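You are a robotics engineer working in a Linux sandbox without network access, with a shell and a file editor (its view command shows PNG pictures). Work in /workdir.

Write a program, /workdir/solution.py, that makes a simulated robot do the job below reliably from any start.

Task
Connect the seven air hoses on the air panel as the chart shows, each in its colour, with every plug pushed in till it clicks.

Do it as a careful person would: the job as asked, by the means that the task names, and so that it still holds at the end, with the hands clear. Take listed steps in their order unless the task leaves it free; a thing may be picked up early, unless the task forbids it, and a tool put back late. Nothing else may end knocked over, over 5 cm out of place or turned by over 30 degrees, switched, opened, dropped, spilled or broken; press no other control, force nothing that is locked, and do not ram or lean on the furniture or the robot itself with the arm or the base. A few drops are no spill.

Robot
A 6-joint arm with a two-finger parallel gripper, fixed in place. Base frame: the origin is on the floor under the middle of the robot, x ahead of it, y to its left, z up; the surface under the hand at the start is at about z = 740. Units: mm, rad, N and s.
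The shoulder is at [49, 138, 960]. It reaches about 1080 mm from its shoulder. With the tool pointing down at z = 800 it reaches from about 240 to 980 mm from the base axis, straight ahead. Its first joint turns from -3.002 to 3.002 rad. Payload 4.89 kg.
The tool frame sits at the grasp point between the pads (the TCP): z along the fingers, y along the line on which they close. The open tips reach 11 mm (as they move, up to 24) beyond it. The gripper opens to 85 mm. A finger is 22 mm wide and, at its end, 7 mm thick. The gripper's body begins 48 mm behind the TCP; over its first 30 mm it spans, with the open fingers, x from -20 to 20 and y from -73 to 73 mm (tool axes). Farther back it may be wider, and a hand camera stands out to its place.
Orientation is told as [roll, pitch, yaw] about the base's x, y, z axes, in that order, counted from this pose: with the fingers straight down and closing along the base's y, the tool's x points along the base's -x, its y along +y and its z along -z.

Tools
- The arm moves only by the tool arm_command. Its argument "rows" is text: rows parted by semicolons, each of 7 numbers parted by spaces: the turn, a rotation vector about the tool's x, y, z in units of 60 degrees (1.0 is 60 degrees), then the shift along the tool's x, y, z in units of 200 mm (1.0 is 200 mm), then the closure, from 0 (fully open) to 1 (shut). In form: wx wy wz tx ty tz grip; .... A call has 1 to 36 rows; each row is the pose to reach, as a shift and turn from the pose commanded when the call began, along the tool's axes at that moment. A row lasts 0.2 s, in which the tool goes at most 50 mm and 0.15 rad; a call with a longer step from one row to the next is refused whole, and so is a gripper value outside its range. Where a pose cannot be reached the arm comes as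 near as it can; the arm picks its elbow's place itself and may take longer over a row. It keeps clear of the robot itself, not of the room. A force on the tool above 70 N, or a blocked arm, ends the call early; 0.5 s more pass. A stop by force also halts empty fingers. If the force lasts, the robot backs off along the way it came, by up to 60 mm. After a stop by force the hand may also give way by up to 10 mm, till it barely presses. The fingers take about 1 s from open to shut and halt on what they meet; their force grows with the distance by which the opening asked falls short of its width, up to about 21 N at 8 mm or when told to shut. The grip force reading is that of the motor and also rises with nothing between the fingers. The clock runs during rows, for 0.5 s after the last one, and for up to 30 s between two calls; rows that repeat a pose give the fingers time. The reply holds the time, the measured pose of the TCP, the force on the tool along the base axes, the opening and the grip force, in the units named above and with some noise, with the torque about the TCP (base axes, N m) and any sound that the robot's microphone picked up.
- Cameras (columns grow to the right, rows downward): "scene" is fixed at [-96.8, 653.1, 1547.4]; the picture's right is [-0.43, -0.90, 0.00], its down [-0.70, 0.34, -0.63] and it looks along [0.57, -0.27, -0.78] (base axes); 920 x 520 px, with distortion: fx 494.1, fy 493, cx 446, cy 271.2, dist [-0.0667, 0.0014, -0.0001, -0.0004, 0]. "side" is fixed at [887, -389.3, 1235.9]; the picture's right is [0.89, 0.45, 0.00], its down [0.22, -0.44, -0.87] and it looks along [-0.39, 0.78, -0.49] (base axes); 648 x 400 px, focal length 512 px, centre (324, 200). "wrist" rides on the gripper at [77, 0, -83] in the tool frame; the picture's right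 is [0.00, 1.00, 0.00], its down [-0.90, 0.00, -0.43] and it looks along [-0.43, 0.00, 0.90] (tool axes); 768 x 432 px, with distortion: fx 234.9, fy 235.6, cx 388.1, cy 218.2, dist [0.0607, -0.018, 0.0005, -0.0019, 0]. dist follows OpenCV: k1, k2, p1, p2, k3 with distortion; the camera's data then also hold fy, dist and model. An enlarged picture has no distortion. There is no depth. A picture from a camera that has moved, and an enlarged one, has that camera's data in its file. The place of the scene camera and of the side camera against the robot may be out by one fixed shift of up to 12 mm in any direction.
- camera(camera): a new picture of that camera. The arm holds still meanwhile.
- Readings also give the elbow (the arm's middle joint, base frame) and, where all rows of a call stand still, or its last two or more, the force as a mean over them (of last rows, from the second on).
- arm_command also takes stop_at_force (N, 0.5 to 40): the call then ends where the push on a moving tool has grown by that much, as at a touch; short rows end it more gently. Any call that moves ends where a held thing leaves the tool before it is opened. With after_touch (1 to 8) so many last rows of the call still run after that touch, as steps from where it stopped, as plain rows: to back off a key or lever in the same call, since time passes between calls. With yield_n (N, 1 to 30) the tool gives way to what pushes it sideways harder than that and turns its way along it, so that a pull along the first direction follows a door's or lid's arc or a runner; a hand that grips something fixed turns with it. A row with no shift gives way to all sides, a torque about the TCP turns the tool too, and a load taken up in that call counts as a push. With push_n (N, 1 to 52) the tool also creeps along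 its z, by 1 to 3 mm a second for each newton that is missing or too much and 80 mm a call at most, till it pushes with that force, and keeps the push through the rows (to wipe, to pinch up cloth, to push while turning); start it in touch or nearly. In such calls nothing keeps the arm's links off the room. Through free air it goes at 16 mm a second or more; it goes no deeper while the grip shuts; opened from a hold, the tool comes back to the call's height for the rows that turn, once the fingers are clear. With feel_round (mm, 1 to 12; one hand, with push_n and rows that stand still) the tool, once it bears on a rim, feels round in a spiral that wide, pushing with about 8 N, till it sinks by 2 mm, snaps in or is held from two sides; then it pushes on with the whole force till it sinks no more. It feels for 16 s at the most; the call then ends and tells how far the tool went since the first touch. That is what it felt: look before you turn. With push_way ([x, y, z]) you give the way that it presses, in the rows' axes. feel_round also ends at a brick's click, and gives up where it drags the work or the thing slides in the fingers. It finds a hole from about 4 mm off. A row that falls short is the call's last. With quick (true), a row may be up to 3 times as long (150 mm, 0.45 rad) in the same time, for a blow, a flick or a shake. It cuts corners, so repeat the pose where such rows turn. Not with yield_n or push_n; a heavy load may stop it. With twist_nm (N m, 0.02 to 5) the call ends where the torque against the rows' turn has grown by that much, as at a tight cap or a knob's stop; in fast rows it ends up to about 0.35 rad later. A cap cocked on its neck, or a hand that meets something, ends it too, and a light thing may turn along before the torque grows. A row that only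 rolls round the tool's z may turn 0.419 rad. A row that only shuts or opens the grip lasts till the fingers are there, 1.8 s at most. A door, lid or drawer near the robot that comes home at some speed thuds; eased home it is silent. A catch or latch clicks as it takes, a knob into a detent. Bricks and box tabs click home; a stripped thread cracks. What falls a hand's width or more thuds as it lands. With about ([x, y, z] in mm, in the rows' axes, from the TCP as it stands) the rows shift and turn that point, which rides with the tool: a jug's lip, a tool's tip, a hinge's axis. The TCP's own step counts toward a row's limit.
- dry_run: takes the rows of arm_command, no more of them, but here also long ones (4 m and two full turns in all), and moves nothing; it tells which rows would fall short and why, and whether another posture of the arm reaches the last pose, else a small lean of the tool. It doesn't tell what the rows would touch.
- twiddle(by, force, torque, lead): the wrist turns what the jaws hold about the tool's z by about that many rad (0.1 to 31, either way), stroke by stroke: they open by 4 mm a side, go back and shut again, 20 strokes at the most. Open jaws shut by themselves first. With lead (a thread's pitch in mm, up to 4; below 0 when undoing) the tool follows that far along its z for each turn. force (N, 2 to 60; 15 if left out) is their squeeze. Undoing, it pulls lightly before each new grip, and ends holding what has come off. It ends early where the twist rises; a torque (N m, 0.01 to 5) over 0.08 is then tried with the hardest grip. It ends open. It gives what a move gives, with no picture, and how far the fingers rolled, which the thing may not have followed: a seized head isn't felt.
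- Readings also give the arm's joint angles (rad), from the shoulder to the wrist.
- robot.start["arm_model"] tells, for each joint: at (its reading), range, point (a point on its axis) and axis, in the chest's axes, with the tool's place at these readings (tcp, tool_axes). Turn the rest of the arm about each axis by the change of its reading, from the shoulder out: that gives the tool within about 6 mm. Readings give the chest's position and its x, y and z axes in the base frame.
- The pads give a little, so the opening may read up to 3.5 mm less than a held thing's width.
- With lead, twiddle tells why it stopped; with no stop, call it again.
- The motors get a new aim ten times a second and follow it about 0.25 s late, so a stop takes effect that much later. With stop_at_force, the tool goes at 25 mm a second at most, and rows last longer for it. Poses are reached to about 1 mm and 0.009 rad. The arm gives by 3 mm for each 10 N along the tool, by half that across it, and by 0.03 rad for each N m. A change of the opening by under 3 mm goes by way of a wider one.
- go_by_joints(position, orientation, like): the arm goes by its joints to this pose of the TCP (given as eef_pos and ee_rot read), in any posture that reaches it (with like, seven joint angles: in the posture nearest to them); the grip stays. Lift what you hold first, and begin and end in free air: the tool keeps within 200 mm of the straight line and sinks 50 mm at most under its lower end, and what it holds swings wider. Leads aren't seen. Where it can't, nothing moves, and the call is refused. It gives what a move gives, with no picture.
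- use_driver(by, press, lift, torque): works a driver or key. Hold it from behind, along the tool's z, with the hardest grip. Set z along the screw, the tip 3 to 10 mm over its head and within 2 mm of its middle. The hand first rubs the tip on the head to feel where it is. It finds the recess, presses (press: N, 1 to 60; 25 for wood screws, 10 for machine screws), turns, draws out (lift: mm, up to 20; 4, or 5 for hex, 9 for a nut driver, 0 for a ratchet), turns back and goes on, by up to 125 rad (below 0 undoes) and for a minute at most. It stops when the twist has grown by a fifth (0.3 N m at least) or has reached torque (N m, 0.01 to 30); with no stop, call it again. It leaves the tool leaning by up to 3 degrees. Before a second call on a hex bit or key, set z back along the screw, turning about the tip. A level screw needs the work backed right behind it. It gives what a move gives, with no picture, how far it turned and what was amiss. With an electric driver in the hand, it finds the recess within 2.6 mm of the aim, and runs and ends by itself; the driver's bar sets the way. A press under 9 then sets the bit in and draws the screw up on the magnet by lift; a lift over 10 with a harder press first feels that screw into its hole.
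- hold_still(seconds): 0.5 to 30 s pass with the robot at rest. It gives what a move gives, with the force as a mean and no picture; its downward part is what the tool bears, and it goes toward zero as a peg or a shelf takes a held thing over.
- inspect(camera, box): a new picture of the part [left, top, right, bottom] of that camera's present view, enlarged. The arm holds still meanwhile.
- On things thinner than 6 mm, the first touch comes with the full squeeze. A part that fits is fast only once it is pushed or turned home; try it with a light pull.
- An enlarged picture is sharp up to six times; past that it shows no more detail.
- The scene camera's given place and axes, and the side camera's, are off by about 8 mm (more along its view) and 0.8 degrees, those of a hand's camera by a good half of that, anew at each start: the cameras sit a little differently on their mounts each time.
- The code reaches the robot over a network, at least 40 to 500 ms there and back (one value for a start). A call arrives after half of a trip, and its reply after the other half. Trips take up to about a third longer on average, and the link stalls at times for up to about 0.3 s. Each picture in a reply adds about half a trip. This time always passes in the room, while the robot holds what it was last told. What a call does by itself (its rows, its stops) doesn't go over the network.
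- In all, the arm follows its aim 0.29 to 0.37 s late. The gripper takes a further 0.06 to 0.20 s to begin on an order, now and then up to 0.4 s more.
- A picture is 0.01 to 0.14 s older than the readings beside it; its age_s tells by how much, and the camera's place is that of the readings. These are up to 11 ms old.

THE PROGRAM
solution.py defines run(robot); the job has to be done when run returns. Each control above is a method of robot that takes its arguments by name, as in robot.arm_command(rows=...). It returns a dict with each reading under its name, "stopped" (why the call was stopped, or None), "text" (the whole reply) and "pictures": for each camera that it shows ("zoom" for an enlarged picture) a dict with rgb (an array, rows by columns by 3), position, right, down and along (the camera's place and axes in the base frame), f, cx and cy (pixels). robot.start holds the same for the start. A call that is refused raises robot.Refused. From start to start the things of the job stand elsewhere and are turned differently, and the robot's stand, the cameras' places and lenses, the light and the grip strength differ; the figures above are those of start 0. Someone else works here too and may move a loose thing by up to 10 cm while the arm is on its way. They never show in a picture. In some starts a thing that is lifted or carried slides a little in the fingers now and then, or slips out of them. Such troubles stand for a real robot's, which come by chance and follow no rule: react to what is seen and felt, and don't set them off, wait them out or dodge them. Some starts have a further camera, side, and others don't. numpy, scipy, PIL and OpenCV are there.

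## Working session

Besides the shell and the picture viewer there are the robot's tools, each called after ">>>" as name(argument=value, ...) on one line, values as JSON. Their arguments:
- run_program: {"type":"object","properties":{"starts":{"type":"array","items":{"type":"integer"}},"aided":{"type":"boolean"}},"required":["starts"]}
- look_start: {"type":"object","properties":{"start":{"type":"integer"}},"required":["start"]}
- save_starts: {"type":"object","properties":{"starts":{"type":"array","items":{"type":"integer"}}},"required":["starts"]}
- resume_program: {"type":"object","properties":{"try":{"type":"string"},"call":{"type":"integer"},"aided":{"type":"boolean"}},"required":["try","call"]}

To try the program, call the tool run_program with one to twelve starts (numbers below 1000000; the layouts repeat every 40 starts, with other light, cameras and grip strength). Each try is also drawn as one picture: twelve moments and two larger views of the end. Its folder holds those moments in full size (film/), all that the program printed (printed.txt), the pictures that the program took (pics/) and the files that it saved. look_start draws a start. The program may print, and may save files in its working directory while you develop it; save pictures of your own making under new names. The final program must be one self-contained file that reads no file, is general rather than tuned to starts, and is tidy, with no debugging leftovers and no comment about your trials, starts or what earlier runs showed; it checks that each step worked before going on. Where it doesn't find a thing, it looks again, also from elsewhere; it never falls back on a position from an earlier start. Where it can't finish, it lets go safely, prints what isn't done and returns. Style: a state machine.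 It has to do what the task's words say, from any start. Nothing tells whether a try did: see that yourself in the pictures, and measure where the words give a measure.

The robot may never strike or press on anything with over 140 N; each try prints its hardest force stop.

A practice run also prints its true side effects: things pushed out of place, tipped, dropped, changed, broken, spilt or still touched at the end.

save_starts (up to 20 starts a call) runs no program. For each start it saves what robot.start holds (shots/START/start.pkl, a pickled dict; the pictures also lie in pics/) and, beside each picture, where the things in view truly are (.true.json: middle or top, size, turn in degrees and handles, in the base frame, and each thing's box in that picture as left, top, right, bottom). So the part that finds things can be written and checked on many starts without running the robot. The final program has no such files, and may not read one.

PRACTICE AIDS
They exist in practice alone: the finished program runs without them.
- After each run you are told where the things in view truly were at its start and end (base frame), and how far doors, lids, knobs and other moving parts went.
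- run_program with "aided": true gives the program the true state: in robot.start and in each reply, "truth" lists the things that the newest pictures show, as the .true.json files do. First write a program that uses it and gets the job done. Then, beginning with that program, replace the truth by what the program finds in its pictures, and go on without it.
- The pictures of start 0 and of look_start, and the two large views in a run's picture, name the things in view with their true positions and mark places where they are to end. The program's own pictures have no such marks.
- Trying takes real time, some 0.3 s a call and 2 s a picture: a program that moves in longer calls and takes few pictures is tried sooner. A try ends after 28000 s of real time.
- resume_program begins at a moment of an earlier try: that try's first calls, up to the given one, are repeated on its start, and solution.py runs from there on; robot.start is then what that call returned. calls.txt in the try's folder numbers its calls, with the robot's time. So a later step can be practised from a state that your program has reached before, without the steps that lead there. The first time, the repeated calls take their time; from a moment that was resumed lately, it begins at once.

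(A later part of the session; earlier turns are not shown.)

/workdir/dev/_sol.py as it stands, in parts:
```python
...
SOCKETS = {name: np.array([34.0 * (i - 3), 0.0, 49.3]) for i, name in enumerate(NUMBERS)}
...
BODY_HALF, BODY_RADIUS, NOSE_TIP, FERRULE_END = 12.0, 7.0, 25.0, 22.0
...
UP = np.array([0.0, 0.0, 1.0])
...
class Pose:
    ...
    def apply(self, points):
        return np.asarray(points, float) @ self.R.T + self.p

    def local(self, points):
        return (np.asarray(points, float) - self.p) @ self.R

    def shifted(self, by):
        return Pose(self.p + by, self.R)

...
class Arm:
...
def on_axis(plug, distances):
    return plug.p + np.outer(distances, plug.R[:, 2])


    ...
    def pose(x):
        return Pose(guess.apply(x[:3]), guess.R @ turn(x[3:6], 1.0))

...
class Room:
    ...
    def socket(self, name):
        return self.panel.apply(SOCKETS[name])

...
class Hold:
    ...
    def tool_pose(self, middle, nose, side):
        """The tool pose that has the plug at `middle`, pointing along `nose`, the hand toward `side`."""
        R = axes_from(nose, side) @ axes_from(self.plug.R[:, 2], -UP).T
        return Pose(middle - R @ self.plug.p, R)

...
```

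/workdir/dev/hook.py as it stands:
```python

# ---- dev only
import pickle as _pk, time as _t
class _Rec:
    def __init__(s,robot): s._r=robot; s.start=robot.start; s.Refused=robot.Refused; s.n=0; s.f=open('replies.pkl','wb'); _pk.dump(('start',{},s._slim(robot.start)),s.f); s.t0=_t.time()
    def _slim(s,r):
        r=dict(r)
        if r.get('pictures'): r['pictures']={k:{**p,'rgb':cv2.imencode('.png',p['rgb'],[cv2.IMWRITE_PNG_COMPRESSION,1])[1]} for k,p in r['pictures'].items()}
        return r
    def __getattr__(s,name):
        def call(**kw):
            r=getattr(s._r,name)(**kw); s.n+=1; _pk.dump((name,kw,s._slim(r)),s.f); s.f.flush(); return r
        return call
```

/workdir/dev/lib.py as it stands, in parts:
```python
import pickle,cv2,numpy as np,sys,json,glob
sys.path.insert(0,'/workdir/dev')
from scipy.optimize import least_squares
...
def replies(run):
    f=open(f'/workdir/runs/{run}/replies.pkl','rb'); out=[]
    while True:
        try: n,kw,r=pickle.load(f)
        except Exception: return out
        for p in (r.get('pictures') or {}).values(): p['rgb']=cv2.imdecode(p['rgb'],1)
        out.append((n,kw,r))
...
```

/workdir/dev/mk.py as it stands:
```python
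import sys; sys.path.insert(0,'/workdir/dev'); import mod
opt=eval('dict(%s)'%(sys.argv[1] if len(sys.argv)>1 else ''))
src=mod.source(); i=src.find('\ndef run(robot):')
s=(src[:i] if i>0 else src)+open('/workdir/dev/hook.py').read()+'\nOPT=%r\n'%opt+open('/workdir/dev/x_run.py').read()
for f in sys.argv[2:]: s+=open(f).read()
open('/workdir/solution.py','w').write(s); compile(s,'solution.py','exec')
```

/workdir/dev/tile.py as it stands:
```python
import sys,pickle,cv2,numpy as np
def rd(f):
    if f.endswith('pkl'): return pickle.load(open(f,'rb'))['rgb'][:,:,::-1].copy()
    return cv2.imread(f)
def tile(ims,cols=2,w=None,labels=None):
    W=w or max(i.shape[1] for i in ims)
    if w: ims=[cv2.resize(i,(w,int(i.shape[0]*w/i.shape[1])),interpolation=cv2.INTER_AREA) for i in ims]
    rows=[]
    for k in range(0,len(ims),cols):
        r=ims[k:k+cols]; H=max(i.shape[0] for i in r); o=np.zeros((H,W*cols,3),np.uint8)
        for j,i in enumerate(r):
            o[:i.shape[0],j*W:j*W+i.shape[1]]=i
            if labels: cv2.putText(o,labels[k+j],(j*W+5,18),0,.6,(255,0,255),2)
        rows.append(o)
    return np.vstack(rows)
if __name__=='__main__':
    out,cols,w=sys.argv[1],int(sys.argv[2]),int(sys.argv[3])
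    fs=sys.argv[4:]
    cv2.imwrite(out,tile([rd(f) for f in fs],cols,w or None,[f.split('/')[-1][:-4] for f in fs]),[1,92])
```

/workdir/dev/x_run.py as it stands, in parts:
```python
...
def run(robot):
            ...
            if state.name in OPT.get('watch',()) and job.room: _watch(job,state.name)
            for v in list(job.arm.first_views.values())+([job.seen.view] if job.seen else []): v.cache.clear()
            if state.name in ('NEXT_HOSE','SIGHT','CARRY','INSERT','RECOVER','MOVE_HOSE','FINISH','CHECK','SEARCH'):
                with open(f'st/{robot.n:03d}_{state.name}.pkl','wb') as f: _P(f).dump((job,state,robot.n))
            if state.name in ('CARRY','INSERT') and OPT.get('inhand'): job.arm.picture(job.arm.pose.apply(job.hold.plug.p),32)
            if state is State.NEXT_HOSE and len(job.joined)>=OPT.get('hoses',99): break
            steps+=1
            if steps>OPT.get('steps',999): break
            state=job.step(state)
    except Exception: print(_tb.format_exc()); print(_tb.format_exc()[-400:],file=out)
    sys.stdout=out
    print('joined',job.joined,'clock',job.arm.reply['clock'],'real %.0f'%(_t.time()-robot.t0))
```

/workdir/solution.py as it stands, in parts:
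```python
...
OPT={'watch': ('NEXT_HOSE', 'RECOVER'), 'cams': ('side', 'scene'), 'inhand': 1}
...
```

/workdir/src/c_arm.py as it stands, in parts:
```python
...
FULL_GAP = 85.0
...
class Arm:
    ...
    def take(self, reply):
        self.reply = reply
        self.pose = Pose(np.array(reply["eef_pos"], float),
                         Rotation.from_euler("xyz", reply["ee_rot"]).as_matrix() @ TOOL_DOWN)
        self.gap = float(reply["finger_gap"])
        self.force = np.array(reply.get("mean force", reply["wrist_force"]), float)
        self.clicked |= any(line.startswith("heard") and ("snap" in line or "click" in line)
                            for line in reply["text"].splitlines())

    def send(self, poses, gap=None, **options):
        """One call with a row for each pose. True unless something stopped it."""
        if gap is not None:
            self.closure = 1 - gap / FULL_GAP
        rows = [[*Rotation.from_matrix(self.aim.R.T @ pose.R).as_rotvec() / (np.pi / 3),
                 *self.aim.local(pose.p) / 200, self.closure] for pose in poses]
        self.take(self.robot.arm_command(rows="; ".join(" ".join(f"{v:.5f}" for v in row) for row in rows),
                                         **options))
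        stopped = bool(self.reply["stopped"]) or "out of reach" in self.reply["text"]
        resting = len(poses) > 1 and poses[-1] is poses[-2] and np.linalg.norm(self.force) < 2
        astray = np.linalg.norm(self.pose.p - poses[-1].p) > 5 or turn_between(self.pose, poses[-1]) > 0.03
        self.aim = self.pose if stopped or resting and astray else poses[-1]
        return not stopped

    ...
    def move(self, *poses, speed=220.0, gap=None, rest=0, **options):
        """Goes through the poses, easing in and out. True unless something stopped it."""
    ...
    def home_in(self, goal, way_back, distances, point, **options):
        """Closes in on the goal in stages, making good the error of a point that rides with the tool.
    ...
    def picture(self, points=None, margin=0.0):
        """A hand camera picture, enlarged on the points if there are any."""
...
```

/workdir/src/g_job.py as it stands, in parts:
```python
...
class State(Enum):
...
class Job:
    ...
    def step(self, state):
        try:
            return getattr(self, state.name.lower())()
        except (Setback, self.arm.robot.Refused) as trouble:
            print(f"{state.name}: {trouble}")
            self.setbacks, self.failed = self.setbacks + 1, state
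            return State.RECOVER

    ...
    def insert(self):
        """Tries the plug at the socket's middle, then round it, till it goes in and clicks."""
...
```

```bash
cd /workdir; cat > dev/lg.py <<'E'
import sys,re
# condensed log: lg.py run [from_call] [to_call] [v]
d=sys.argv[1]; lo=int(sys.argv[2]) if len(sys.argv)>2 else 0; hi=int(sys.argv[3]) if len(sys.argv)>3 else 10**9; verbose=len(sys.argv)>4
n=0; out=[]; pk=[]
def flush():
    global pk
    if pk: out.append('   pokes %d: '%len(pk)+' '.join(pk[:14])); pk=[]
last=None
for l in open(f'/workdir/runs/{d}/log.txt'):
    l=l.rstrip(); m=re.match(r'\[(\d+)\]',l)
    if m: n=int(m[1])
    if not lo<=n<=hi: continue
    if l.startswith('   press') and not verbose:
        v=re.findall(r'-?\d+\.?\d*',l); h=float(v[0])
        e='%s/%.0f%s'%(v[3],float(v[6]),'!' if 'True' in l else '')
        if last is None or h>last or not pk: pk.append(e)
        else: pk[-1]=e
        last=h; continue
    flush(); last=None
    if not verbose and re.match(r'\[.*(NEXT_HOSE|SIGHT|RELEASE|INSERT|RECOVER)',l): continue
    l=re.sub(r'real=\d+ ','',l); l=re.sub(r'held \[.*\] ','',l)
    if l.startswith('   located') and not verbose and out: out[-1]+=' >'+l[10:].replace("'",''); continue
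    out.append(l[:170])
flush(); print('\n'.join(out[:int(__import__('os').environ.get('N',60))]))
E
python3 dev/lg.py 012_start24; echo; N=200 python3 dev/lg.py 012_start0 | grep -v 'SEARCH\|CARRY' | head -60
```

```text
[0] t=0 FIND_PANEL None-None
[2] t=5 CALIBRATE None-None
[14] t=22 READ_CHART None-None
[18] t=25 SEARCH 7-G
[22] t=31 GRASP 7-G (-264.6 -133.1 7.0) yaw 6 pitch 0 m1.00 > ((-264.6 -132.7 6.5) yaw 6 pitch -0, 0.88)
[29] t=42 CARRY 7-G slant 45 gap 15.8
   pokes 1: -11.6/10!
[47] t=74 GRASP 7-G (-79.0 -38.8 42.0) yaw 177 pitch 0 m1.00 > ((-79.0 -38.6 41.8) yaw 178 pitch -0, 0.88)
[54] t=84 CARRY 7-G slant 45 gap 15.8
   pokes 3: -1.1/9 -1.1/10 -13.7/9!
[81] t=117 SEARCH 6-E
[85] t=123 GRASP 6-E (-257.5 -11.2 7.0) yaw 0 pitch -0 m0.91 > ((-257.2 -10.8 6.6) yaw 0 pitch -0, 0.91)
[92] t=134 CARRY 6-E slant 45 gap 16.0
   pokes 3: 1.1/10 1.5/10 -11./10!
[118] t=175 GRASP 6-E (-105.1 -14.3 43.0) yaw -178 pitch -0 m0.97
GRASP: the hand can't get at the plug
RECOVER: -0.00235 is not a number from 0 to 1
RECOVER: -0.00235 is not a number from 0 to 1
RECOVER: -0.00235 is not a number from 0 to 1
RECOVER: -0.00235 is not a number from 0 to 1
RECOVER: -0.00235 is not a number from 0 to 1
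RECOVER: -0.00235 is not a number from 0 to 1
RECOVER: -0.00235 is not a number from 0 to 1
RECOVER: -0.00235 is not a number from 0 to 1
RECOVER: -0.00235 is not a number from 0 to 1
RECOVER: -0.00235 is not a number from 0 to 1
RECOVER: -0.00235 is not a number from 0 to 1
RECOVER: -0.00235 is not a number from 0 to 1
RECOVER: -0.00235 is not a number from 0 to 1
RECOVER: -0.00235 is not a number from 0 to 1
RECOVER: -0.00235 is not a number from 0 to 1
RECOVER: -0.00235 is not a number from 0 to 1
RECOVER: -0.00235 is not a number from 0 to 1
RECOVER: -0.00235 is not a number from 0 to 1
RECOVER: -0.00235 is not a number from 0 to 1
RECOVER: -0.00235 is not a number from 0 to 1
RECOVER: -0.00235 is not a number from 0 to 1
RECOVER: -0.00235 is not a number from 0 to 1
RECOVER: -0.00235 is not a number from 0 to 1
RECOVER: -0.00235 is not a number from 0 to 1
RECOVER: -0.00235 is not a number from 0 to 1
RECOVER: -0.00235 is not a number from 0 to 1
RECOVER: -0.00235 is not a number from 0 to 1
RECOVER: -0.00235 is not a number from 0 to 1
RECOVER: -0.00235 is not a number from 0 to 1
RECOVER: -0.00235 is not a number from 0 to 1
RECOVER: -0.00235 is not a number from 0 to 1
RECOVER: -0.00235 is not a number from 0 to 1
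RECOVER: -0.00235 is not a number from 0 to 1
RECOVER: -0.00235 is not a number from 0 to 1
RECOVER: -0.00235 is not a number from 0 to 1
RECOVER: -0.00235 is not a number from 0 to 1
RECOVER: -0.00235 is not a number from 0 to 1
RECOVER: -0.00235 is not a number from 0 to 1
RECOVER: -0.00235 is not a number from 0 to 1
RECOVER: -0.00235 is not a number from 0 to 1
RECOVER: -0.00235 is not a number from 0 to 1
RECOVER: -0.00235 is not a number from 0 to 1
RECOVER: -0.00235 is not a number from 0 to 1
RECOVER: -0.00235 is not a number from 0 to 1

[0] t=0 FIND_PANEL None-None
[2] t=4 CALIBRATE None-None
[14] t=22 READ_CHART None-None
[22] t=32 GRASP 7-G (-273.9 -143.4 6.9) yaw 26 pitch 0 m0.92 > ((-273.9 -143.5 7.1) yaw 26 pitch 0, 0.88)
   pokes 1: -10.6/9!
[46] t=77 GRASP 7-G (-76.3 -41.9 41.9) yaw 172 pitch -0 m1.00 > ((-76.0 -41.9 41.8) yaw 171 pitch 0, 0.89)
   pokes 1: -12.6/9!
[73] t=116 GRASP 6-E (-248.4 -90.1 7.0) yaw 42 pitch 0 m0.88 > ((-248.1 -89.3 6.4) yaw 42 pitch 0, 0.89)
   pokes 3: 1.7/12 1.8/13 -10.5/9!
[105] t=171 GRASP 6-E (-163.4 -26.0 41.9) yaw 160 pitch -0 m0.86 > ((-162.8 -26.4 42.0) yaw 160 pitch -0, 0.83)
   pokes 1: -12./9!
[132] t=210 GRASP 5-F (-219.6 170.5 7.0) yaw 34 pitch 0 m0.86 > ((-219.6 170.6 6.8) yaw 34 pitch 0, 0.86)
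   pokes 3: 1.9/14 1.9/14 -10.5/9!
[164] t=266 GRASP 5-F (-99.9 -83.9 41.9) yaw -164 pitch 0 m0.95 > None
GRASP: the plug is no longer where it was seen
[174] t=282 GRASP 5-F (166.4 -37.1 55.9) yaw 97 pitch 31 m0.92 > None
GRASP: the plug is no longer where it was seen
SIGHT: the plug is not where it was expected
SIGHT: the plug is not where it was expected
[200] t=326 GRASP 5-F (286.7 -98.2 7.0) yaw -168 pitch 0 m0.87 > ((286.6 -98.2 7.0) yaw -167 pitch -1, 0.87)
   pokes 13: -19.2/16 -20.5/14 -21.7/6 -19.4/1 -19.2/9 -19.4/3 -18.9/21 -20.4/1 -19.7/4 -19.7/-0 -19.5/11 -20.3/0 -19.1/10
INSERT: the plug didn't find the socket
[331] t=510 MOVE_HOSE 5-F slant 45 gap 15.8
[338] t=526 GRASP 5-F (-131.3 -59.9 52.1) yaw 163 pitch 35 m0.84 > ((-122.4 -56.4 43.2) yaw 174 pitch 13, 0.95) > ((-122.7 -56.2 42.8) yaw 173 pitch 14, 0.88)
   pokes 3: -0.3/8 -0.2/8 -12.4/9!
SIGHT: the plug is not where it was expected
[384] t=592 GRASP 4-B (-68.2 -75.5 41.9) yaw -153 pitch 0 m0.91 > ((-69.2 -75.7 41.5) yaw -152 pitch -0, 0.83)
[401] t=621 GRASP 4-B (-307.4 -239.1 7.0) yaw 10 pitch 0 m0.88 > ((-307.0 -238.6 6.3) yaw 10 pitch 1, 0.86)
   pokes 13: 1.3/13 1.5/12 0.6/12 1./10 0.9/11 -18.2/19 -19.1/15 -18.4/21 -18.6/20 -18.6/21 -19.3/11 -20.2/6 -20.2/18
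INSERT: the plug didn't find the socket
[514] t=783 MOVE_HOSE 4-B slant 45 gap 14.1
MOVE_HOSE: there is no clear way
[517] t=788 LET_GO 4-B slant 45 gap 14.1
[525] t=800 GRASP 4-B (-99.6 -34.8 42.0) yaw 175 pitch 0 m0.92 > ((-100.1 -34.4 41.0) yaw 176 pitch -0, 0.9)
[532] t=815 MOVE_HOSE 4-B slant 62 gap 15.8
MOVE_HOSE: the arm was stopped on its way
[541] t=829 GRASP 4-B (-105.2 -67.9 41.9) yaw -176 pitch -0 m1.00 > ((-105.5 -67.3 40.6) yaw -176 pitch -5, 0.84)
[558] t=856 GRASP 4-B (-232.2 -118.2 7.0) yaw -56 pitch -0 m0.94 > ((-231.7 -118.1 6.0) yaw -56 pitch 0, 0.81)
   pokes 3: -0.8/14 -1.2/11 -12.6/9!
[592] t=911 GRASP 4-B (-363.1 -131.3 6.9) yaw -120 pitch -0 m0.92 > ((-363.3 -131.1 6.2) yaw -120 pitch -1, 0.9)
   pokes 1: -14.5/12!
[621] t=954 GRASP 3-A (266.3 -192.5 7.0) yaw 178 pitch -0 m0.96 > ((266.0 -192.5 7.0) yaw 178 pitch -0, 0.85)
   pokes 1: -12.9/15!
[647] t=1004 GRASP 3-A (-263.4 -59.1 7.0) yaw -154 pitch -0 m1.00 > ((-263.4 -58.6 6.3) yaw -153 pitch -2, 0.9)
   pokes 1: -13.3/13!
[675] t=1047 GRASP 2-C (-4.5 -6.2 55.1) yaw -123 pitch 0 m0.63
GRASP: the hand can't get at the plug
[683] t=1058 GRASP 2-C (-5.0 -6.6 55.1) yaw -125 pitch 0 m0.61
GRASP: the hand can't get at the plug
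[691] t=1068 GRASP 2-C (-5.6 -50.5 42.0) yaw 4 pitch 0 m0.79 > None
GRASP: the plug is no longer where it was seen
[701] t=1086 GRASP 2-C (158.7 -109.1 17.1) yaw -84 pitch -0 m0.85
GRASP: the hand can't get at the plug
RECOVER: -0.00118 is not a number from 0 to 1
RECOVER: -0.00118 is not a number from 0 to 1
RECOVER: -0.00118 is not a number from 0 to 1
RECOVER: -0.00118 is not a number from 0 to 1
RECOVER: -0.00118 is not a number from 0 to 1
RECOVER: -0.00118 is not a number from 0 to 1
RECOVER: -0.00118 is not a number from 0 to 1
```

```bash
cd /workdir && for s in 28 35; do echo == $s; N=400 python3 dev/lg.py 012_start$s | grep -v 'CARRY\|is not a number\|^\[.*SEARCH' | uniq -c | sed 's/^ *1 //' | head -64; done
```

```text
== 28
[0] t=0 FIND_PANEL None-None
[2] t=4 CALIBRATE None-None
[14] t=26 READ_CHART None-None
[22] t=39 GRASP 7-G (-251.4 -102.8 7.0) yaw 1 pitch 0 m1.00 > ((-251.3 -101.8 6.0) yaw 1 pitch -0, 0.91)
   pokes 7: -0.8/8 -0.8/11 -1./12 -0.6/7 -0.7/11 -0.5/13 -13.3/15!
[76] t=139 GRASP 7-G (1.8 -82.2 42.0) yaw -158 pitch -0 m1.00 > ((1.5 -82.7 42.4) yaw -158 pitch 0, 0.96) > ((1.2 -82.5 42.0) yaw -158 pitch -0, 0.98) > ((1.6 -82.4 42.0) yaw -158 pitch 1, 1.0)
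GRASP: the plug doesn't keep its place
[90] t=164 GRASP 7-G (2.1 -82.2 41.9) yaw -158 pitch 0 m0.98 > ((1.8 -82.3 41.8) yaw -159 pitch 1, 0.95) > ((1.5 -82.6 42.1) yaw -158 pitch 0, 0.87) > ((1.9 -82.3 41.9) yaw -159 pitch 1, 0.95)
GRASP: the plug doesn't keep its place
[104] t=191 GRASP 7-G (1.6 -82.4 41.9) yaw -158 pitch -0 m0.97 > ((1.3 -82.6 41.9) yaw -159 pitch 1, 0.88) > ((1.5 -82.8 42.3) yaw -158 pitch 0, 0.9) > ((1.2 -82.6 41.9) yaw -159 pitch 1, 0.88)
GRASP: the plug doesn't keep its place
[118] t=218 GRASP 7-G (1.9 -82.8 42.0) yaw -158 pitch -0 m1.00 > ((2.3 -82.1 41.2) yaw -158 pitch 1, 1.0)
[125] t=231 MOVE_HOSE 7-G slant 105 gap 15.9
[132] t=245 GRASP 7-G (-53.1 -52.4 42.0) yaw -167 pitch -0 m1.00 > ((-53.1 -52.1 41.6) yaw -167 pitch -1, 0.9)
   pokes 1: -11.2/9!
[159] t=293 GRASP 6-E (226.5 -246.9 7.0) yaw 149 pitch 0 m0.91 > ((226.0 -246.6 7.0) yaw 149 pitch 0, 0.86)
   pokes 1: -10.3/10!
[183] t=346 GRASP 6-E (-71.0 -60.0 42.0) yaw -162 pitch -0 m1.00 > ((-71.1 -60.4 42.8) yaw -162 pitch 1, 0.9)
   pokes 2: 1.5/12 -9.8/10!
[214] t=401 GRASP 5-F (-252.4 15.3 7.0) yaw 5 pitch 0 m1.00 > ((-252.3 16.6 5.6) yaw 4 pitch -1, 0.91)
   pokes 3: -0.8/10 -0.6/13 -13.8/11!
[249] t=471 GRASP 5-F (-128.1 -49.9 52.2) yaw 148 pitch 26 m1.00 > ((-129.5 -39.9 42.1) yaw 179 pitch -0, 0.98) > ((-129.3 -39.8 42.0) yaw 180 pitch -1, 0.87)
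   pokes 1: -9.2/9!
[278] t=525 GRASP 4-B (294.9 -64.1 6.9) yaw 164 pitch -0 m0.97 > ((295.1 -64.0 6.7) yaw -16 pitch 0, 0.91) > ((295.6 -63.5 6.1) yaw 163 pitch 1, 0.84) > ((295.0 -64.0 6.7) yaw 164 pitch -0, 0.9)
   pokes 7: 2.3/15 2.7/13 2.2/11 2.6/7 2.4/11 2.5/9 -10.1/18!
[336] t=645 GRASP 4-B (-271.8 -81.4 7.0) yaw -152 pitch -0 m0.98 > ((-271.8 -81.5 7.2) yaw -152 pitch 1, 0.9)
GRASP: the fingers missed the plug
[351] t=674 GRASP 4-B (-224.7 -19.7 7.0) yaw -154 pitch 0 m1.00 > ((-224.6 -22.2 9.7) yaw -167 pitch 15, 0.95) > ((-224.5 -22.3 9.9) yaw -167 pitch 15, 0.9)
   pokes 1: -11.4/16!
[382] t=728 GRASP 3-A (-277.5 -20.0 7.0) yaw -7 pitch -0 m1.00 > ((-277.4 -19.3 6.2) yaw -7 pitch 0, 0.91)
   pokes 5: -0.6/9 -0.6/7 -0.7/9 -0.6/8 -13.3/12!
[423] t=805 GRASP 3-A (-317.3 -81.0 7.0) yaw -152 pitch -0 m1.00 > ((-317.5 -81.1 7.1) yaw -152 pitch -0, 0.9)
   pokes 1: -11./14!
[451] t=856 GRASP 2-C (-308.8 -234.5 7.0) yaw -35 pitch -0 m1.00 > ((-308.8 -234.1 6.5) yaw -35 pitch -1, 0.91)
[462] t=875 MOVE_HOSE 2-C slant 45 gap 15.9
MOVE_HOSE: there is no room to lift the hose
[464] t=875 LET_GO 2-C slant 45 gap 15.9
[473] t=910 GRASP 2-C (-306.0 -264.5 7.0) yaw -59 pitch -0 m1.00 > ((-306.2 -264.2 6.5) yaw -58 pitch -2, 0.91)
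GRASP: the arm was stopped on its way
[487] t=936 GRASP 2-C (-286.1 -233.6 6.9) yaw -21 pitch -0 m0.92 > ((-287.1 -233.7 7.4) yaw -16 pitch 5, 0.87)
[498] t=956 MOVE_HOSE 2-C slant 45 gap 15.9
MOVE_HOSE: there is no room to lift the hose
[500] t=956 LET_GO 2-C slant 45 gap 15.9
[509] t=992 GRASP 2-C (-294.0 -237.8 16.9) yaw -8 pitch 17 m1.00 > ((-287.0 -233.5 7.3) yaw -14 pitch 8, 0.89)
[520] t=1013 MOVE_HOSE 2-C slant 45 gap 15.8
MOVE_HOSE: there is no room to lift the hose
[522] t=1013 LET_GO 2-C slant 45 gap 15.8
SIGHT: the plug is not where it was expected
[537] t=1058 GRASP 2-C (-15.5 91.2 7.0) yaw -115 pitch -0 m0.77 > None
GRASP: the plug is no longer where it was seen
SIGHT: the plug is not where it was expected
[561] t=1101 GRASP 1-D (204.3 118.8 7.0) yaw 153 pitch 0 m0.91 > ((204.0 119.0 6.9) yaw 153 pitch -0, 0.91)
[572] t=1122 MOVE_HOSE 1-D slant 45 gap 16.1
MOVE_HOSE: there is no room to lift the hose
[574] t=1122 LET_GO 1-D slant 45 gap 16.1
[582] t=1152 GRASP 1-D (255.3 166.0 7.0) yaw 100 pitch 0 m0.94 > ((254.3 167.6 5.2) yaw 100 pitch 0, 0.93)
[593] t=1175 MOVE_HOSE 1-D slant 45 gap 16.0
MOVE_HOSE: there is no room to lift the hose
[595] t=1175 LET_GO 1-D slant 45 gap 16.0
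[603] t=1206 GRASP 1-D (231.7 167.2 7.0) yaw 79 pitch 0 m0.96 > ((231.0 168.0 5.8) yaw 80 pitch -0, 0.9)
[614] t=1229 MOVE_HOSE 1-D slant 49 gap 16.1
MOVE_HOSE: there is no room to lift the hose
[616] t=1229 LET_GO 1-D slant 49 gap 16.1
[628] t=1268 GRASP 1-D (254.1 207.5 7.0) yaw 63 pitch 0 m0.92 > ((254.2 207.5 7.0) yaw 64 pitch -0, 0.92)
== 35
[0] t=0 FIND_PANEL None-None
[2] t=4 CALIBRATE None-None
[14] t=26 READ_CHART None-None
[22] t=38 GRASP 7-G (-314.7 -162.9 7.0) yaw -11 pitch -0 m1.00 > ((-314.8 -162.4 6.5) yaw -11 pitch 1, 0.71)
   pokes 9: -1.2/9 -0.9/10 -1.3/9 -1.2/10 -1.5/8 -1./9 -1.1/8 -0.9/8 -12.5/10!
[86] t=149 GRASP 7-G (-83.0 -55.2 42.0) yaw -176 pitch 1 m1.00 > ((-83.0 -55.8 42.6) yaw -174 pitch -0, 0.72)
   pokes 2: 1.9/9 -11./12!
[118] t=202 GRASP 6-E (-264.6 -65.4 7.0) yaw -9 pitch -0 m1.00 > ((-264.7 -65.0 6.5) yaw -9 pitch 0, 0.76)
   pokes 1: -14.3/10!
[143] t=253 GRASP 6-E (-166.6 -84.0 42.0) yaw -179 pitch 0 m1.00
GRASP: the hand can't get at the plug
SIGHT: the plug is not where it was expected
SEARCH: no blue plug was found that the hand can take
SIGHT: the plug is not where it was expected
SEARCH: no blue plug was found that the hand can take
[195] t=347 GRASP 6-E (283.7 -25.9 7.0) yaw 174 pitch 0 m1.00 > ((284.5 -25.6 5.5) yaw 174 pitch 0, 1.0)
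[202] t=359 MOVE_HOSE 6-E slant 105 gap 16.3
      3 SIGHT: the plug is not where it was expected
[227] t=404 GRASP 6-E (-143.5 -55.0 42.0) yaw 161 pitch 0 m0.93 > ((-143.2 -55.2 42.1) yaw 160 pitch 2, 0.89)
   pokes 1: -9.9/10!
[254] t=452 GRASP 5-F (-284.7 -256.5 7.0) yaw -11 pitch -0 m1.00 > ((-284.9 -256.5 7.0) yaw -11 pitch 0, 0.78)
   pokes 1: -14./12!
[279] t=503 GRASP 5-F (-130.6 -80.5 42.0) yaw -178 pitch 0 m0.87 > ((-130.7 -80.3 41.7) yaw -179 pitch 1, 0.87)
[286] t=522 MOVE_HOSE 5-F slant 120 gap 15.0
MOVE_HOSE: the plug slipped out of the fingers
      3 SIGHT: the plug is not where it was expected
[315] t=569 GRASP 5-F (-131.8 -81.5 41.9) yaw 179 pitch 0 m0.70 > None
GRASP: the plug is no longer where it was seen
[325] t=588 GRASP 5-F (-130.9 -80.4 42.0) yaw 174 pitch 0 m0.98 > ((-130.4 -80.4 41.4) yaw 174 pitch 5, 0.78)
[332] t=602 MOVE_HOSE 5-F slant 120 gap 14.2
[339] t=614 GRASP 5-F (-113.1 -48.1 41.9) yaw 146 pitch 0 m0.93 > ((-112.3 -49.4 42.7) yaw 145 pitch 1, 0.83)
   pokes 1: -8.6/11!
[366] t=661 GRASP 4-B (292.1 -125.6 7.0) yaw -171 pitch -0 m0.97 > ((292.3 -125.8 7.2) yaw -171 pitch 0, 1.0)
[373] t=674 MOVE_HOSE 4-B slant 90 gap 16.3
[381] t=704 GRASP 4-B (-287.0 -130.1 7.0) yaw -14 pitch -0 m1.00 > ((-287.1 -130.0 6.9) yaw -12 pitch 2, 0.81)
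   pokes 3: -0.9/13 -0.7/10 -13.8/13!
[416] t=769 GRASP 4-B (-293.2 -47.6 6.9) yaw -164 pitch 0 m0.95 > ((-291.5 -47.8 8.2) yaw -164 pitch 0, 0.8)
   pokes 2: 2.1/11 -10.4/10!
[448] t=825 GRASP 3-A (299.4 -228.4 7.0) yaw -174 pitch -0 m1.00 > ((299.5 -228.7 7.3) yaw -174 pitch -0, 1.0)
[455] t=838 MOVE_HOSE 3-A slant 90 gap 16.0
[464] t=869 GRASP 3-A (-287.3 -138.8 15.7) yaw -1 pitch 4 m1.00 > ((-287.3 -131.0 7.0) yaw -1 pitch 4, 0.75)
   pokes 3: -1./10 -0.9/10 -13.9/11!
[499] t=936 GRASP 3-A (-276.8 -158.4 7.0) yaw -110 pitch -0 m0.65 > ((-276.1 -158.0 5.8) yaw -110 pitch 0, 0.65)
   pokes 1: -12.9/10!
[527] t=986 GRASP 2-C (-0.8 -1.4 49.1) yaw -125 pitch 0 m0.60
GRASP: the hand can't get at the plug
```

```bash
cd /workdir && ls runs/012_start28/w*side* runs/012_start35/w*NEXT*side* 2>/dev/null | head -40 | tr '\n' ' '; ls runs/012_start28/w*NEXT* runs/012_start35/w*NEXT* runs/012_start0/w*NEXT* | tr '\n' ' '
```

```text
runs/012_start28/w016_NEXT_HOSE_side.jpg runs/012_start28/w082_RECOVER_side.jpg runs/012_start28/w096_RECOVER_side.jpg runs/012_start28/w110_RECOVER_side.jpg runs/012_start28/w153_NEXT_HOSE_side.jpg runs/012_start28/w208_NEXT_HOSE_side.jpg runs/012_start28/w272_NEXT_HOSE_side.jpg runs/012_start28/w343_RECOVER_side.jpg runs/012_start28/w376_NEXT_HOSE_side.jpg runs/012_start28/w445_NEXT_HOSE_side.jpg runs/012_start28/w460_RECOVER_side.jpg runs/012_start28/w462_RECOVER_side.jpg runs/012_start28/w479_RECOVER_side.jpg runs/012_start28/w496_RECOVER_side.jpg runs/012_start28/w498_RECOVER_side.jpg runs/012_start28/w518_RECOVER_side.jpg runs/012_start28/w520_RECOVER_side.jpg runs/012_start28/w531_RECOVER_side.jpg runs/012_start28/w539_RECOVER_side.jpg runs/012_start28/w549_RECOVER_side.jpg runs/012_start28/w551_NEXT_HOSE_side.jpg runs/012_start28/w570_RECOVER_side.jpg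 runs/012_start28/w572_RECOVER_side.jpg runs/012_start28/w591_RECOVER_side.jpg runs/012_start28/w593_RECOVER_side.jpg runs/012_start28/w612_RECOVER_side.jpg runs/012_start28/w614_RECOVER_side.jpg runs/012_start28/w653_RECOVER_side.jpg runs/012_start28/w655_RECOVER_side.jpg runs/012_start28/w674_RECOVER_side.jpg runs/012_start28/w676_RECOVER_side.jpg runs/012_start28/w683_NEXT_HOSE_side.jpg runs/012_start35/w016_NEXT_HOSE_side.jpg runs/012_start35/w112_NEXT_HOSE_side.jpg runs/012_start35/w248_NEXT_HOSE_side.jpg runs/012_start35/w360_NEXT_HOSE_side.jpg runs/012_start35/w442_NEXT_HOSE_side.jpg runs/012_start35/w521_NEXT_HOSE_side.jpg runs/012_start0/w016_NEXT_HOSE_side.jpg runs/012_start0/w017_NEXT_HOSE_scene.jpg runs/012_start0/w067_NEXT_HOSE_side.jpg runs/012_start0/w068_NEXT_HOSE_scene.jpg runs/012_start0/w126_NEXT_HOSE_side.jpg runs/012_start0/w127_NEXT_HOSE_scene.jpg runs/012_start0/w370_NEXT_HOSE_side.jpg runs/012_start0/w371_NEXT_HOSE_scene.jpg runs/012_start0/w615_NEXT_HOSE_side.jpg runs/012_start0/w616_NEXT_HOSE_scene.jpg runs/012_start0/w669_NEXT_HOSE_side.jpg runs/012_start0/w670_NEXT_HOSE_scene.jpg runs/012_start28/w016_NEXT_HOSE_side.jpg runs/012_start28/w017_NEXT_HOSE_scene.jpg runs/012_start28/w153_NEXT_HOSE_side.jpg runs/012_start28/w154_NEXT_HOSE_scene.jpg runs/012_start28/w208_NEXT_HOSE_side.jpg runs/012_start28/w209_NEXT_HOSE_scene.jpg runs/012_start28/w272_NEXT_HOSE_side.jpg runs/012_start28/w273_NEXT_HOSE_scene.jpg runs/012_start28/w376_NEXT_HOSE_side.jpg runs/012_start28/w377_NEXT_HOSE_scene.jpg runs/012_start28/w445_NEXT_HOSE_side.jpg runs/012_start28/w446_NEXT_HOSE_scene.jpg runs/012_start28/w551_NEXT_HOSE_side.jpg runs/012_start28/w552_NEXT_HOSE_scene.jpg runs/012_start28/w683_NEXT_HOSE_side.jpg runs/012_start28/w684_NEXT_HOSE_scene.jpg runs/012_start35/w016_NEXT_HOSE_side.jpg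 runs/012_start35/w017_NEXT_HOSE_scene.jpg runs/012_start35/w112_NEXT_HOSE_side.jpg runs/012_start35/w113_NEXT_HOSE_scene.jpg runs/012_start35/w248_NEXT_HOSE_side.jpg runs/012_start35/w249_NEXT_HOSE_scene.jpg runs/012_start35/w360_NEXT_HOSE_side.jpg runs/012_start35/w361_NEXT_HOSE_scene.jpg runs/012_start35/w442_NEXT_HOSE_side.jpg runs/012_start35/w443_NEXT_HOSE_scene.jpg runs/012_start35/w521_NEXT_HOSE_side.jpg runs/012_start35/w522_NEXT_HOSE_scene.jpg 
```

```bash
cd /workdir && python3 dev/tile.py /tmp/a.jpg 2 640 runs/012_start28/w082_RECOVER_side.jpg runs/012_start28/w272_NEXT_HOSE_side.jpg runs/012_start28/w445_NEXT_HOSE_side.jpg runs/012_start28/w446_NEXT_HOSE_scene.jpg runs/012_start35/w521_NEXT_HOSE_side.jpg runs/012_start35/w522_NEXT_HOSE_scene.jpg
```

```text
(no output)
```

View /tmp/a.jpg

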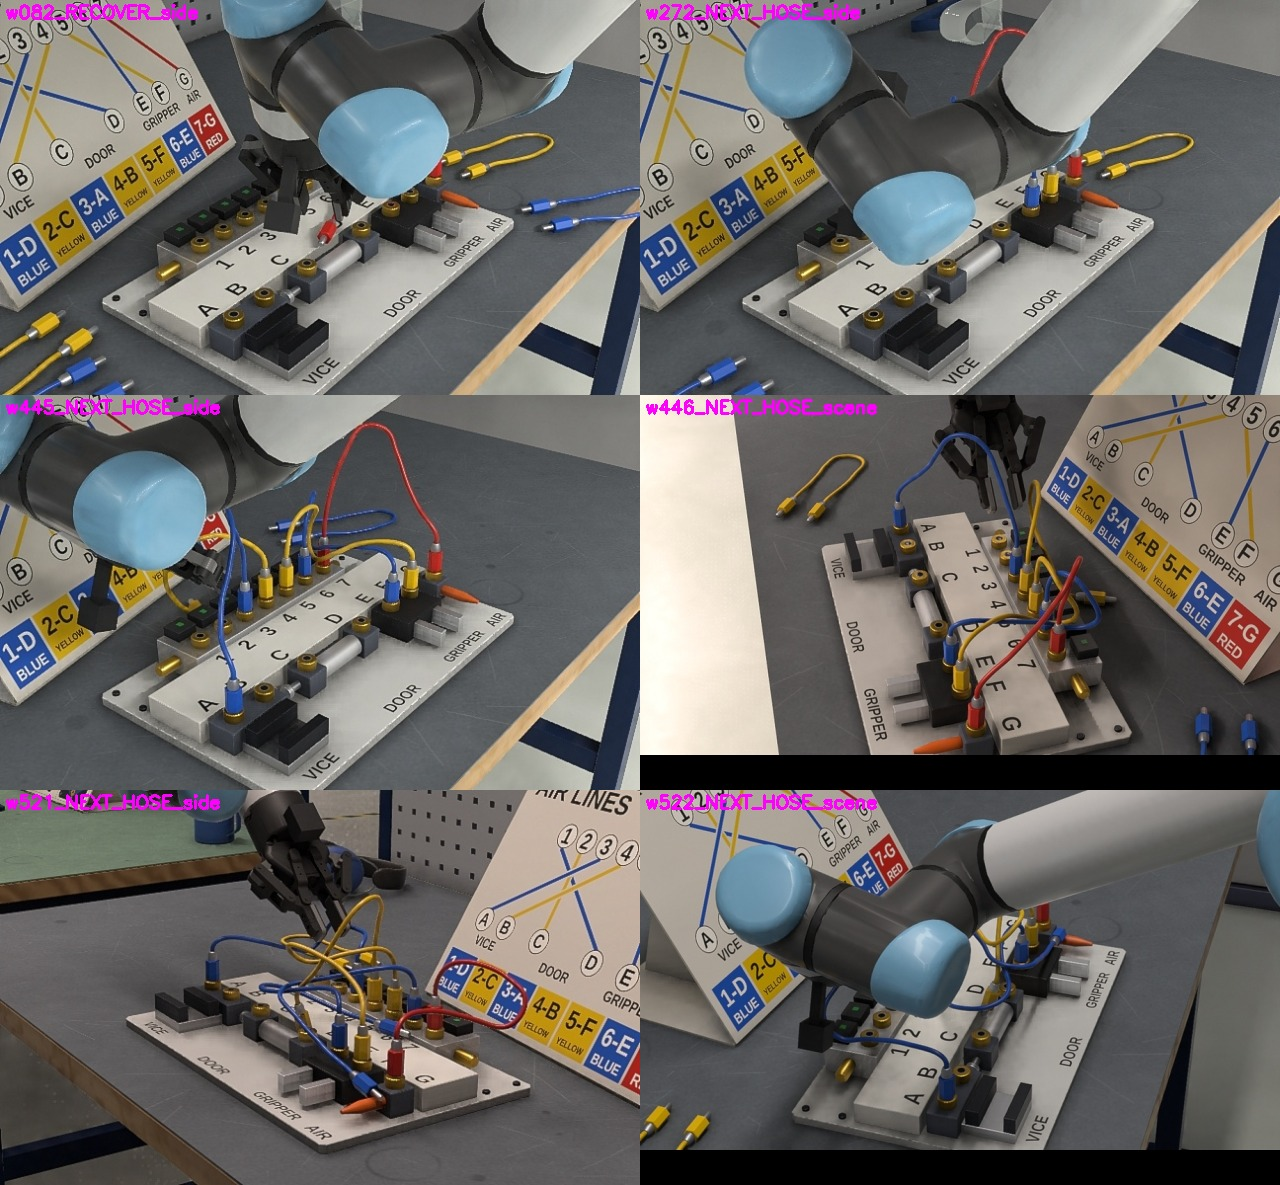

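```bash
cd /workdir && python3 dev/tile.py /tmp/a.jpg 2 640 runs/012_start28/w343_RECOVER_side.jpg runs/012_start28/w376_NEXT_HOSE_side.jpg  runs/012_start28/w377_NEXT_HOSE_scene.jpg runs/012_start35/w442_NEXT_HOSE_side.jpg; cat > dev/calls.py <<'E'
import sys; sys.path.insert(0,'/workdir/dev')
from lib import *
R=replies(sys.argv[1])
for i in range(int(sys.argv[2]),min(len(R),int(sys.argv[3])+1)):
    n,kw,r=R[i]
    if n=='arm_command':
        extra=[l for l in r['text'].splitlines() if l.startswith(('heard','out of','stopped'))]
        print(i,'t%.0f'%r['clock'],'n%d'%len(kw['rows'].split(';')),np.round(r['eef_pos']),np.round(r.get('mean force',r['wrist_force']),1),r['finger_gap'],r['stopped'] or '',' '.join(extra)[:80])
    else: print(i,n)
E
python3 dev/calls.py 012_start28 324 392 | awk '{printf "%s\n",$0}' | cut -c1-120
```

```text
324 t624 n1 [489. 380. 835.] [ 0.2 -0.8 -0.5] 16.2  
325 t626 n3 [488. 381. 833.] [-0.   0.  -0.5] 16.2  
326 t628 n4 [488. 383. 827.] [-1.4  2.1  2.5] 16.2  
327 t630 n3 [488. 382. 823.] [-2.8  4.3  3.6] 16.2  
328 t632 n3 [488. 382. 822.] [-5.   3.   9.4] 16.2  
329 t633 n3 [488. 382. 820.] [-6.2  2.4 14.1] 16.2  
330 t635 n3 [488. 382. 818.] [-6.1  1.8 16.7] 16.2  
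331 t637 n3 [488. 382. 816.] [-5.6  0.8 18. ] 16.2  heard: snap
332 t638 n2 [488. 382. 816.] [-3.3 -1.7 -0.1] 16.2  
333 t640 n2 [489. 383. 816.] [-0.9 -0.4  0.2] 23.5  
334 t642 n6 [458. 352. 858.] [-0.1  0.  -0.3] 23.5  
335 t645 n9 [343. 554. 888.] [ 0.   0.  -0.9] 85.1  
336 inspect
337 t650 n16 [460. 499. 798.] [0.4 0.  0.1] 32.2  
338 inspect
339 t653 n2 [446. 502. 784.] [-1.1  0.5  0.5] 24.3  
340 t654 n2 [438. 505. 774.] [-0.2 -0.2 -0.6] 24.3  
341 t656 n1 [434. 508. 772.] [ 3.5 -1.4  7.9] 24.3  
342 t657 n2 [433. 508. 772.] [ 9.2 -1.  19.2] 25.5  
343 t659 n2 [431. 507. 771.] [ 5.7 -2.8 18.5] 10.3  
344 inspect
345 inspect
346 t663 n2 [431. 507. 771.] [ 0.1 -0.1  0.4] 27.4  
347 t666 n6 [466. 496. 806.] [-0.6  0.1  1.1] 27.4  
348 t670 n14 [ 342.  515. 1018.] [ 0.6  0.2 -0.1] 85.5  
349 inspect
350 t674 n7 [448. 480. 897.] [-0.5 -0.9 -0.1] 85.5  
351 inspect
352 t678 n13 [490. 523. 810.] [ 0.2 -0.3 -0.8] 32.0  
353 inspect
354 t682 n10 [518. 504. 810.] [ 0.1  0.5 -0.5] 32.0  
355 inspect
356 t685 n2 [509. 509. 792.] [-1.  -0.1  0.3] 32.0  
357 t686 n2 [503. 513. 782.] [ 0.2 -0.5  0. ] 32.0  
358 t688 n1 [500. 514. 775.] [-1.  -0.6  2.4] 32.0  
359 t689 n2 [498. 516. 770.] [-0.2  0.1  0. ] 32.0  
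360 t691 n2 [498. 516. 770.] [0.1 0.4 0.1] 16.1  
361 inspect
362 t693 n3 [497. 516. 801.] [ 0.5  0.  -0.6] 16.1  
363 t698 n18 [646. 386. 856.] [-0.2 -0.3 -0.9] 16.1  
364 inspect
365 t700 n2 [647. 387. 844.] [ 0.4  0.4 -0.8] 16.1  
366 t702 n1 [648. 386. 835.] [-0.2  0.2  0.7] 16.1  
367 t703 n3 [648. 386. 832.] [ 0.   0.  -0.3] 16.1  
368 t705 n4 [649. 387. 828.] [2.2 3.6 3.4] 16.1  
369 t707 n3 [648. 387. 825.] [1.4 3.4 4. ] 16.1  
370 t708 n3 [648. 387. 824.] [0.3 2.7 8.5] 16.1  
371 t710 n3 [648. 388. 822.] [-3.   0.5 13.6] 16.1  
372 t712 n3 [648. 388. 820.] [-4.4  2.3 13.9] 16.1  
373 t713 n3 [648. 388. 818.] [-4.4  2.6 15.7] 16.1  heard: snap
374 t715 n2 [648. 388. 818.] [-2.3 -2.9 -1.7] 16.1  
375 t716 n2 [648. 389. 819.] [-0.3 -0.3 -0.4] 23.6  
376 t719 n6 [609. 406. 861.] [0.  0.2 0.3] 23.6  
377 inspect
378 inspect
379 t724 n14 [ 374.  546. 1035.] [-0.3 -0.2  0.2] 85.1  heard: pop, thud
380 inspect
381 t728 n7 [409. 519. 896.] [0.4 0.2 0.3] 85.1  
382 inspect
383 t733 n18 [423. 599. 797.] [ 0.2  0.3 -0.2] 32.0  
384 inspect
385 t736 n2 [432. 588. 784.] [ 0.5 -0.2 -0.2] 32.0  
386 t737 n2 [439. 580. 775.] [ 0.1 -0.4 -0.1] 32.0  
387 t738 n1 [442. 575. 768.] [-1.1  0.1  0.3] 32.0  
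388 t740 n1 [443. 573. 766.] [-0.4 -0.6  0.4] 32.0  
389 t742 n2 [443. 573. 766.] [0.  0.2 0.3] 16.2  
390 inspect
391 t747 n17 [ 441.  574. 1150.] [0.3 0.6 0.2] 16.2  
392 t753 n25 [ 305.  573. 1064.] [-0.  -0.  -0.2] 16.2  
```

View /tmp/a.jpg

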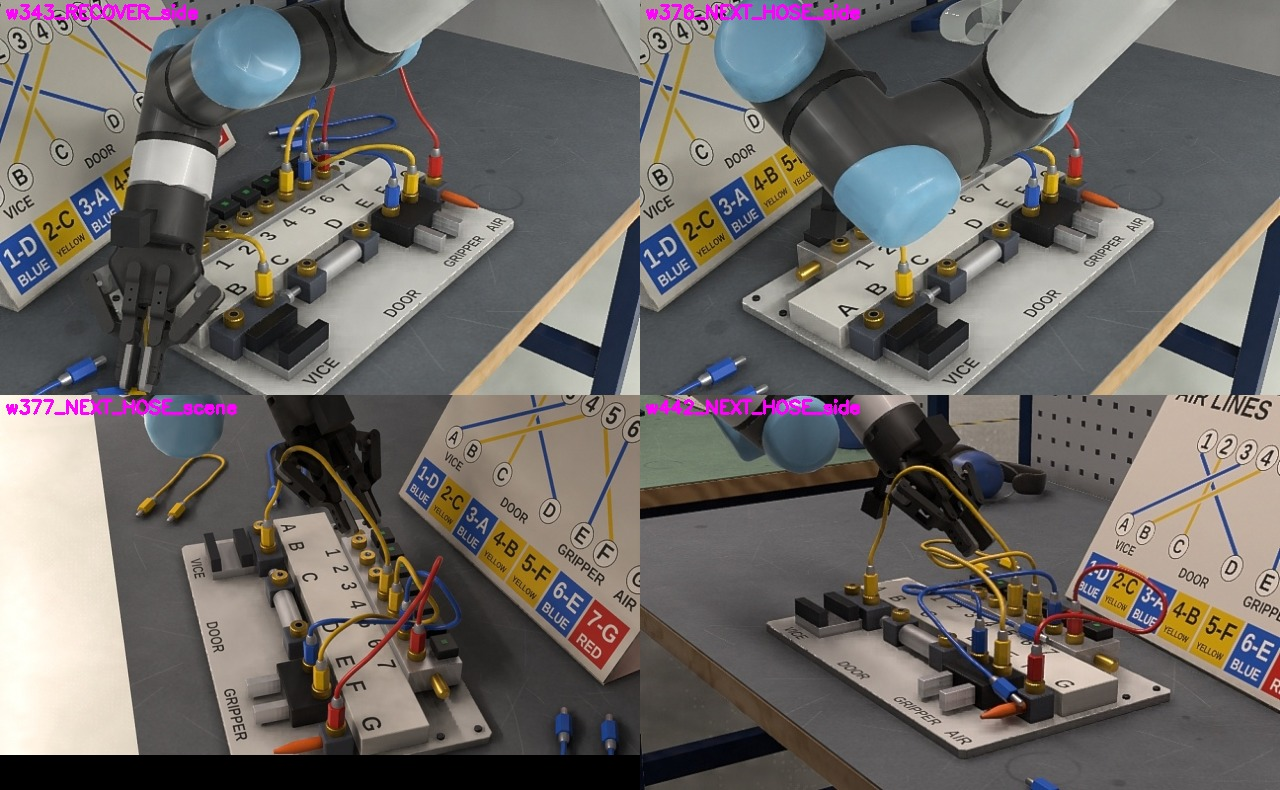

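```bash
cd /workdir && ls runs/012_start35/st | head -8 | tr '\n' ' '; python3 - <<'E'
p='dev/x_run.py'; s=open(p).read()
s=s.replace('''    steps=0
    try:
''','''    steps=0; trouble=0
    try:
        if 'exp' in globals(): exp(job); state=State.DONE
''')
s=s.replace('''            state=job.step(state)
''','''            state=job.step(state)
            trouble+=state is State.RECOVER
            if trouble>OPT.get('trouble',3) or _t.time()-robot.t0>OPT.get('real',1500):
                print('dev stop'); OPT['steps']=0
''')
open(p,'w').write(s)
p='src/c_arm.py'; s=open(p).read()
s=s.replace("self.closure = 1 - gap / FULL_GAP\n","self.closure = max(0.0, 1 - gap / FULL_GAP)\n")
open(p,'w').write(s)
E
cat > /tmp/exp.py <<'E'

def exp(job):
    arm,hold,room=job.arm,job.hold,job.room
    tip=on_axis(hold.plug,[NOSE_TIP])[0]
    def show(tag): print(tag,'t%.1f'%arm.reply['clock'],np.round(room.panel.local(arm.pose.apply(tip))-SOCKETS[job.target],1),arm.force,arm.gap,arm.reply['stopped'],[l for l in arm.reply['text'].splitlines() if not l.startswith(('clock','eef','ee_','wrist','mean','torque','finger','joint','elbow','chest'))])
    mouth=room.socket(job.target)
    for toward,aside,pn in ((0,0,8),(1.5,1,8),(-4,-3,8),(0,0,17)):
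        touch=hold.tool_pose(mouth+job.side*toward+np.cross(UP,job.side)*aside+UP*NOSE_TIP,-UP,job.side)
        sh=arm.home_in(touch,UP,(13,6,2.5),tip); show('above')
        arm.picture(arm.pose.apply(hold.plug.p),32)
        arm.send([arm.aim]*3,push_n=pn,feel_round=5,push_way=list(arm.aim.R.T@-UP)); show('felt')
        arm.aim=arm.pose
        if arm.clicked: break
        arm.move(touch.shifted(UP*13),speed=30,rest=2); show('out')
    arm.picture(arm.pose.apply(hold.plug.p),32)
    base=arm.pose
    for k in range(1,12):
        arm.move(base.shifted(UP*(2*k)),speed=20,rest=2); show('pull %d'%(2*k))
E
python3 dev/mk.py "resume='/workdir/runs/012_start35/st/033_INSERT.pkl'" /tmp/exp.py
```

```text
018_NEXT_HOSE.pkl 018_SEARCH.pkl 020_SIGHT.pkl 029_CARRY.pkl 033_INSERT.pkl 084_SIGHT.pkl 093_CARRY.pkl 096_INSERT.pkl 
```

>>> resume_program(try="012_start35", call=33)

```text
start 35: the program ran to its end; ended at 153 s after 35 calls; force stops 0; side effects: ap red hose6 a is still touched; picture: runs/013_start35/film.png
truly, at the start (base frame, mm): blue air hose middle [532.0, 609.0, 744.0]; blue hose plug middle [572.0, 519.0, 747.0], turned 131.0 degrees; blue hose plug middle [607.0, 545.0, 747.0], turned 126.0 degrees; yellow air hose middle [1012.0, 48.0, 744.0]; yellow hose plug middle [922.0, 86.0, 747.0], turned 150.0 degrees; yellow hose plug middle [948.0, 122.0, 747.0], turned 140.0 degrees; blue air hose middle [943.0, -34.0, 744.0]; blue hose plug middle [855.0, 8.0, 747.0], turned 145.0 degrees; blue hose plug middle [882.0, 43.0, 747.0], turned 142.0 degrees; yellow air hose middle [388.0, 490.0, 744.0]; yellow hose plug middle [423.0, 398.0, 747.0], turned 132.0 degrees; yellow hose plug middle [459.0, 422.0, 747.0], turned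 117.0 degrees; yellow air hose middle [671.0, 725.0, 744.0]; yellow hose plug middle [722.0, 641.0, 747.0], turned 143.0 degrees; yellow hose plug middle [754.0, 671.0, 747.0], turned 127.0 degrees; blue air hose middle [1065.0, 103.0, 744.0]
truly, at the end (base frame, mm): blue air hose middle [532.0, 609.0, 744.0]; blue hose plug middle [572.0, 519.0, 747.0], turned 131.0 degrees; blue hose plug middle [607.0, 545.0, 747.0], turned 126.0 degrees; yellow air hose middle [1012.0, 48.0, 744.0]; yellow hose plug middle [922.0, 86.0, 747.0], turned 150.0 degrees; yellow hose plug middle [948.0, 122.0, 747.0], turned 140.0 degrees; blue air hose middle [943.0, -34.0, 744.0]; blue hose plug middle [855.0, 8.0, 747.0], turned 145.0 degrees; blue hose plug middle [882.0, 43.0, 747.0], turned 142.0 degrees; yellow air hose middle [388.0, 490.0, 744.0]; yellow hose plug middle [423.0, 398.0, 747.0], turned 132.0 degrees; yellow hose plug middle [459.0, 422.0, 747.0], turned 117.0 degrees; yellow air hose middle [671.0, 725.0, 744.0]; yellow hose plug middle [722.0, 641.0, 747.0], turned 143.0 degrees; yellow hose plug middle [754.0, 671.0, 747.0], turned 127.0 degrees; blue air hose middle [1065.0, 103.0, 744.0]
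joined [] clock 152.7 real 140
```

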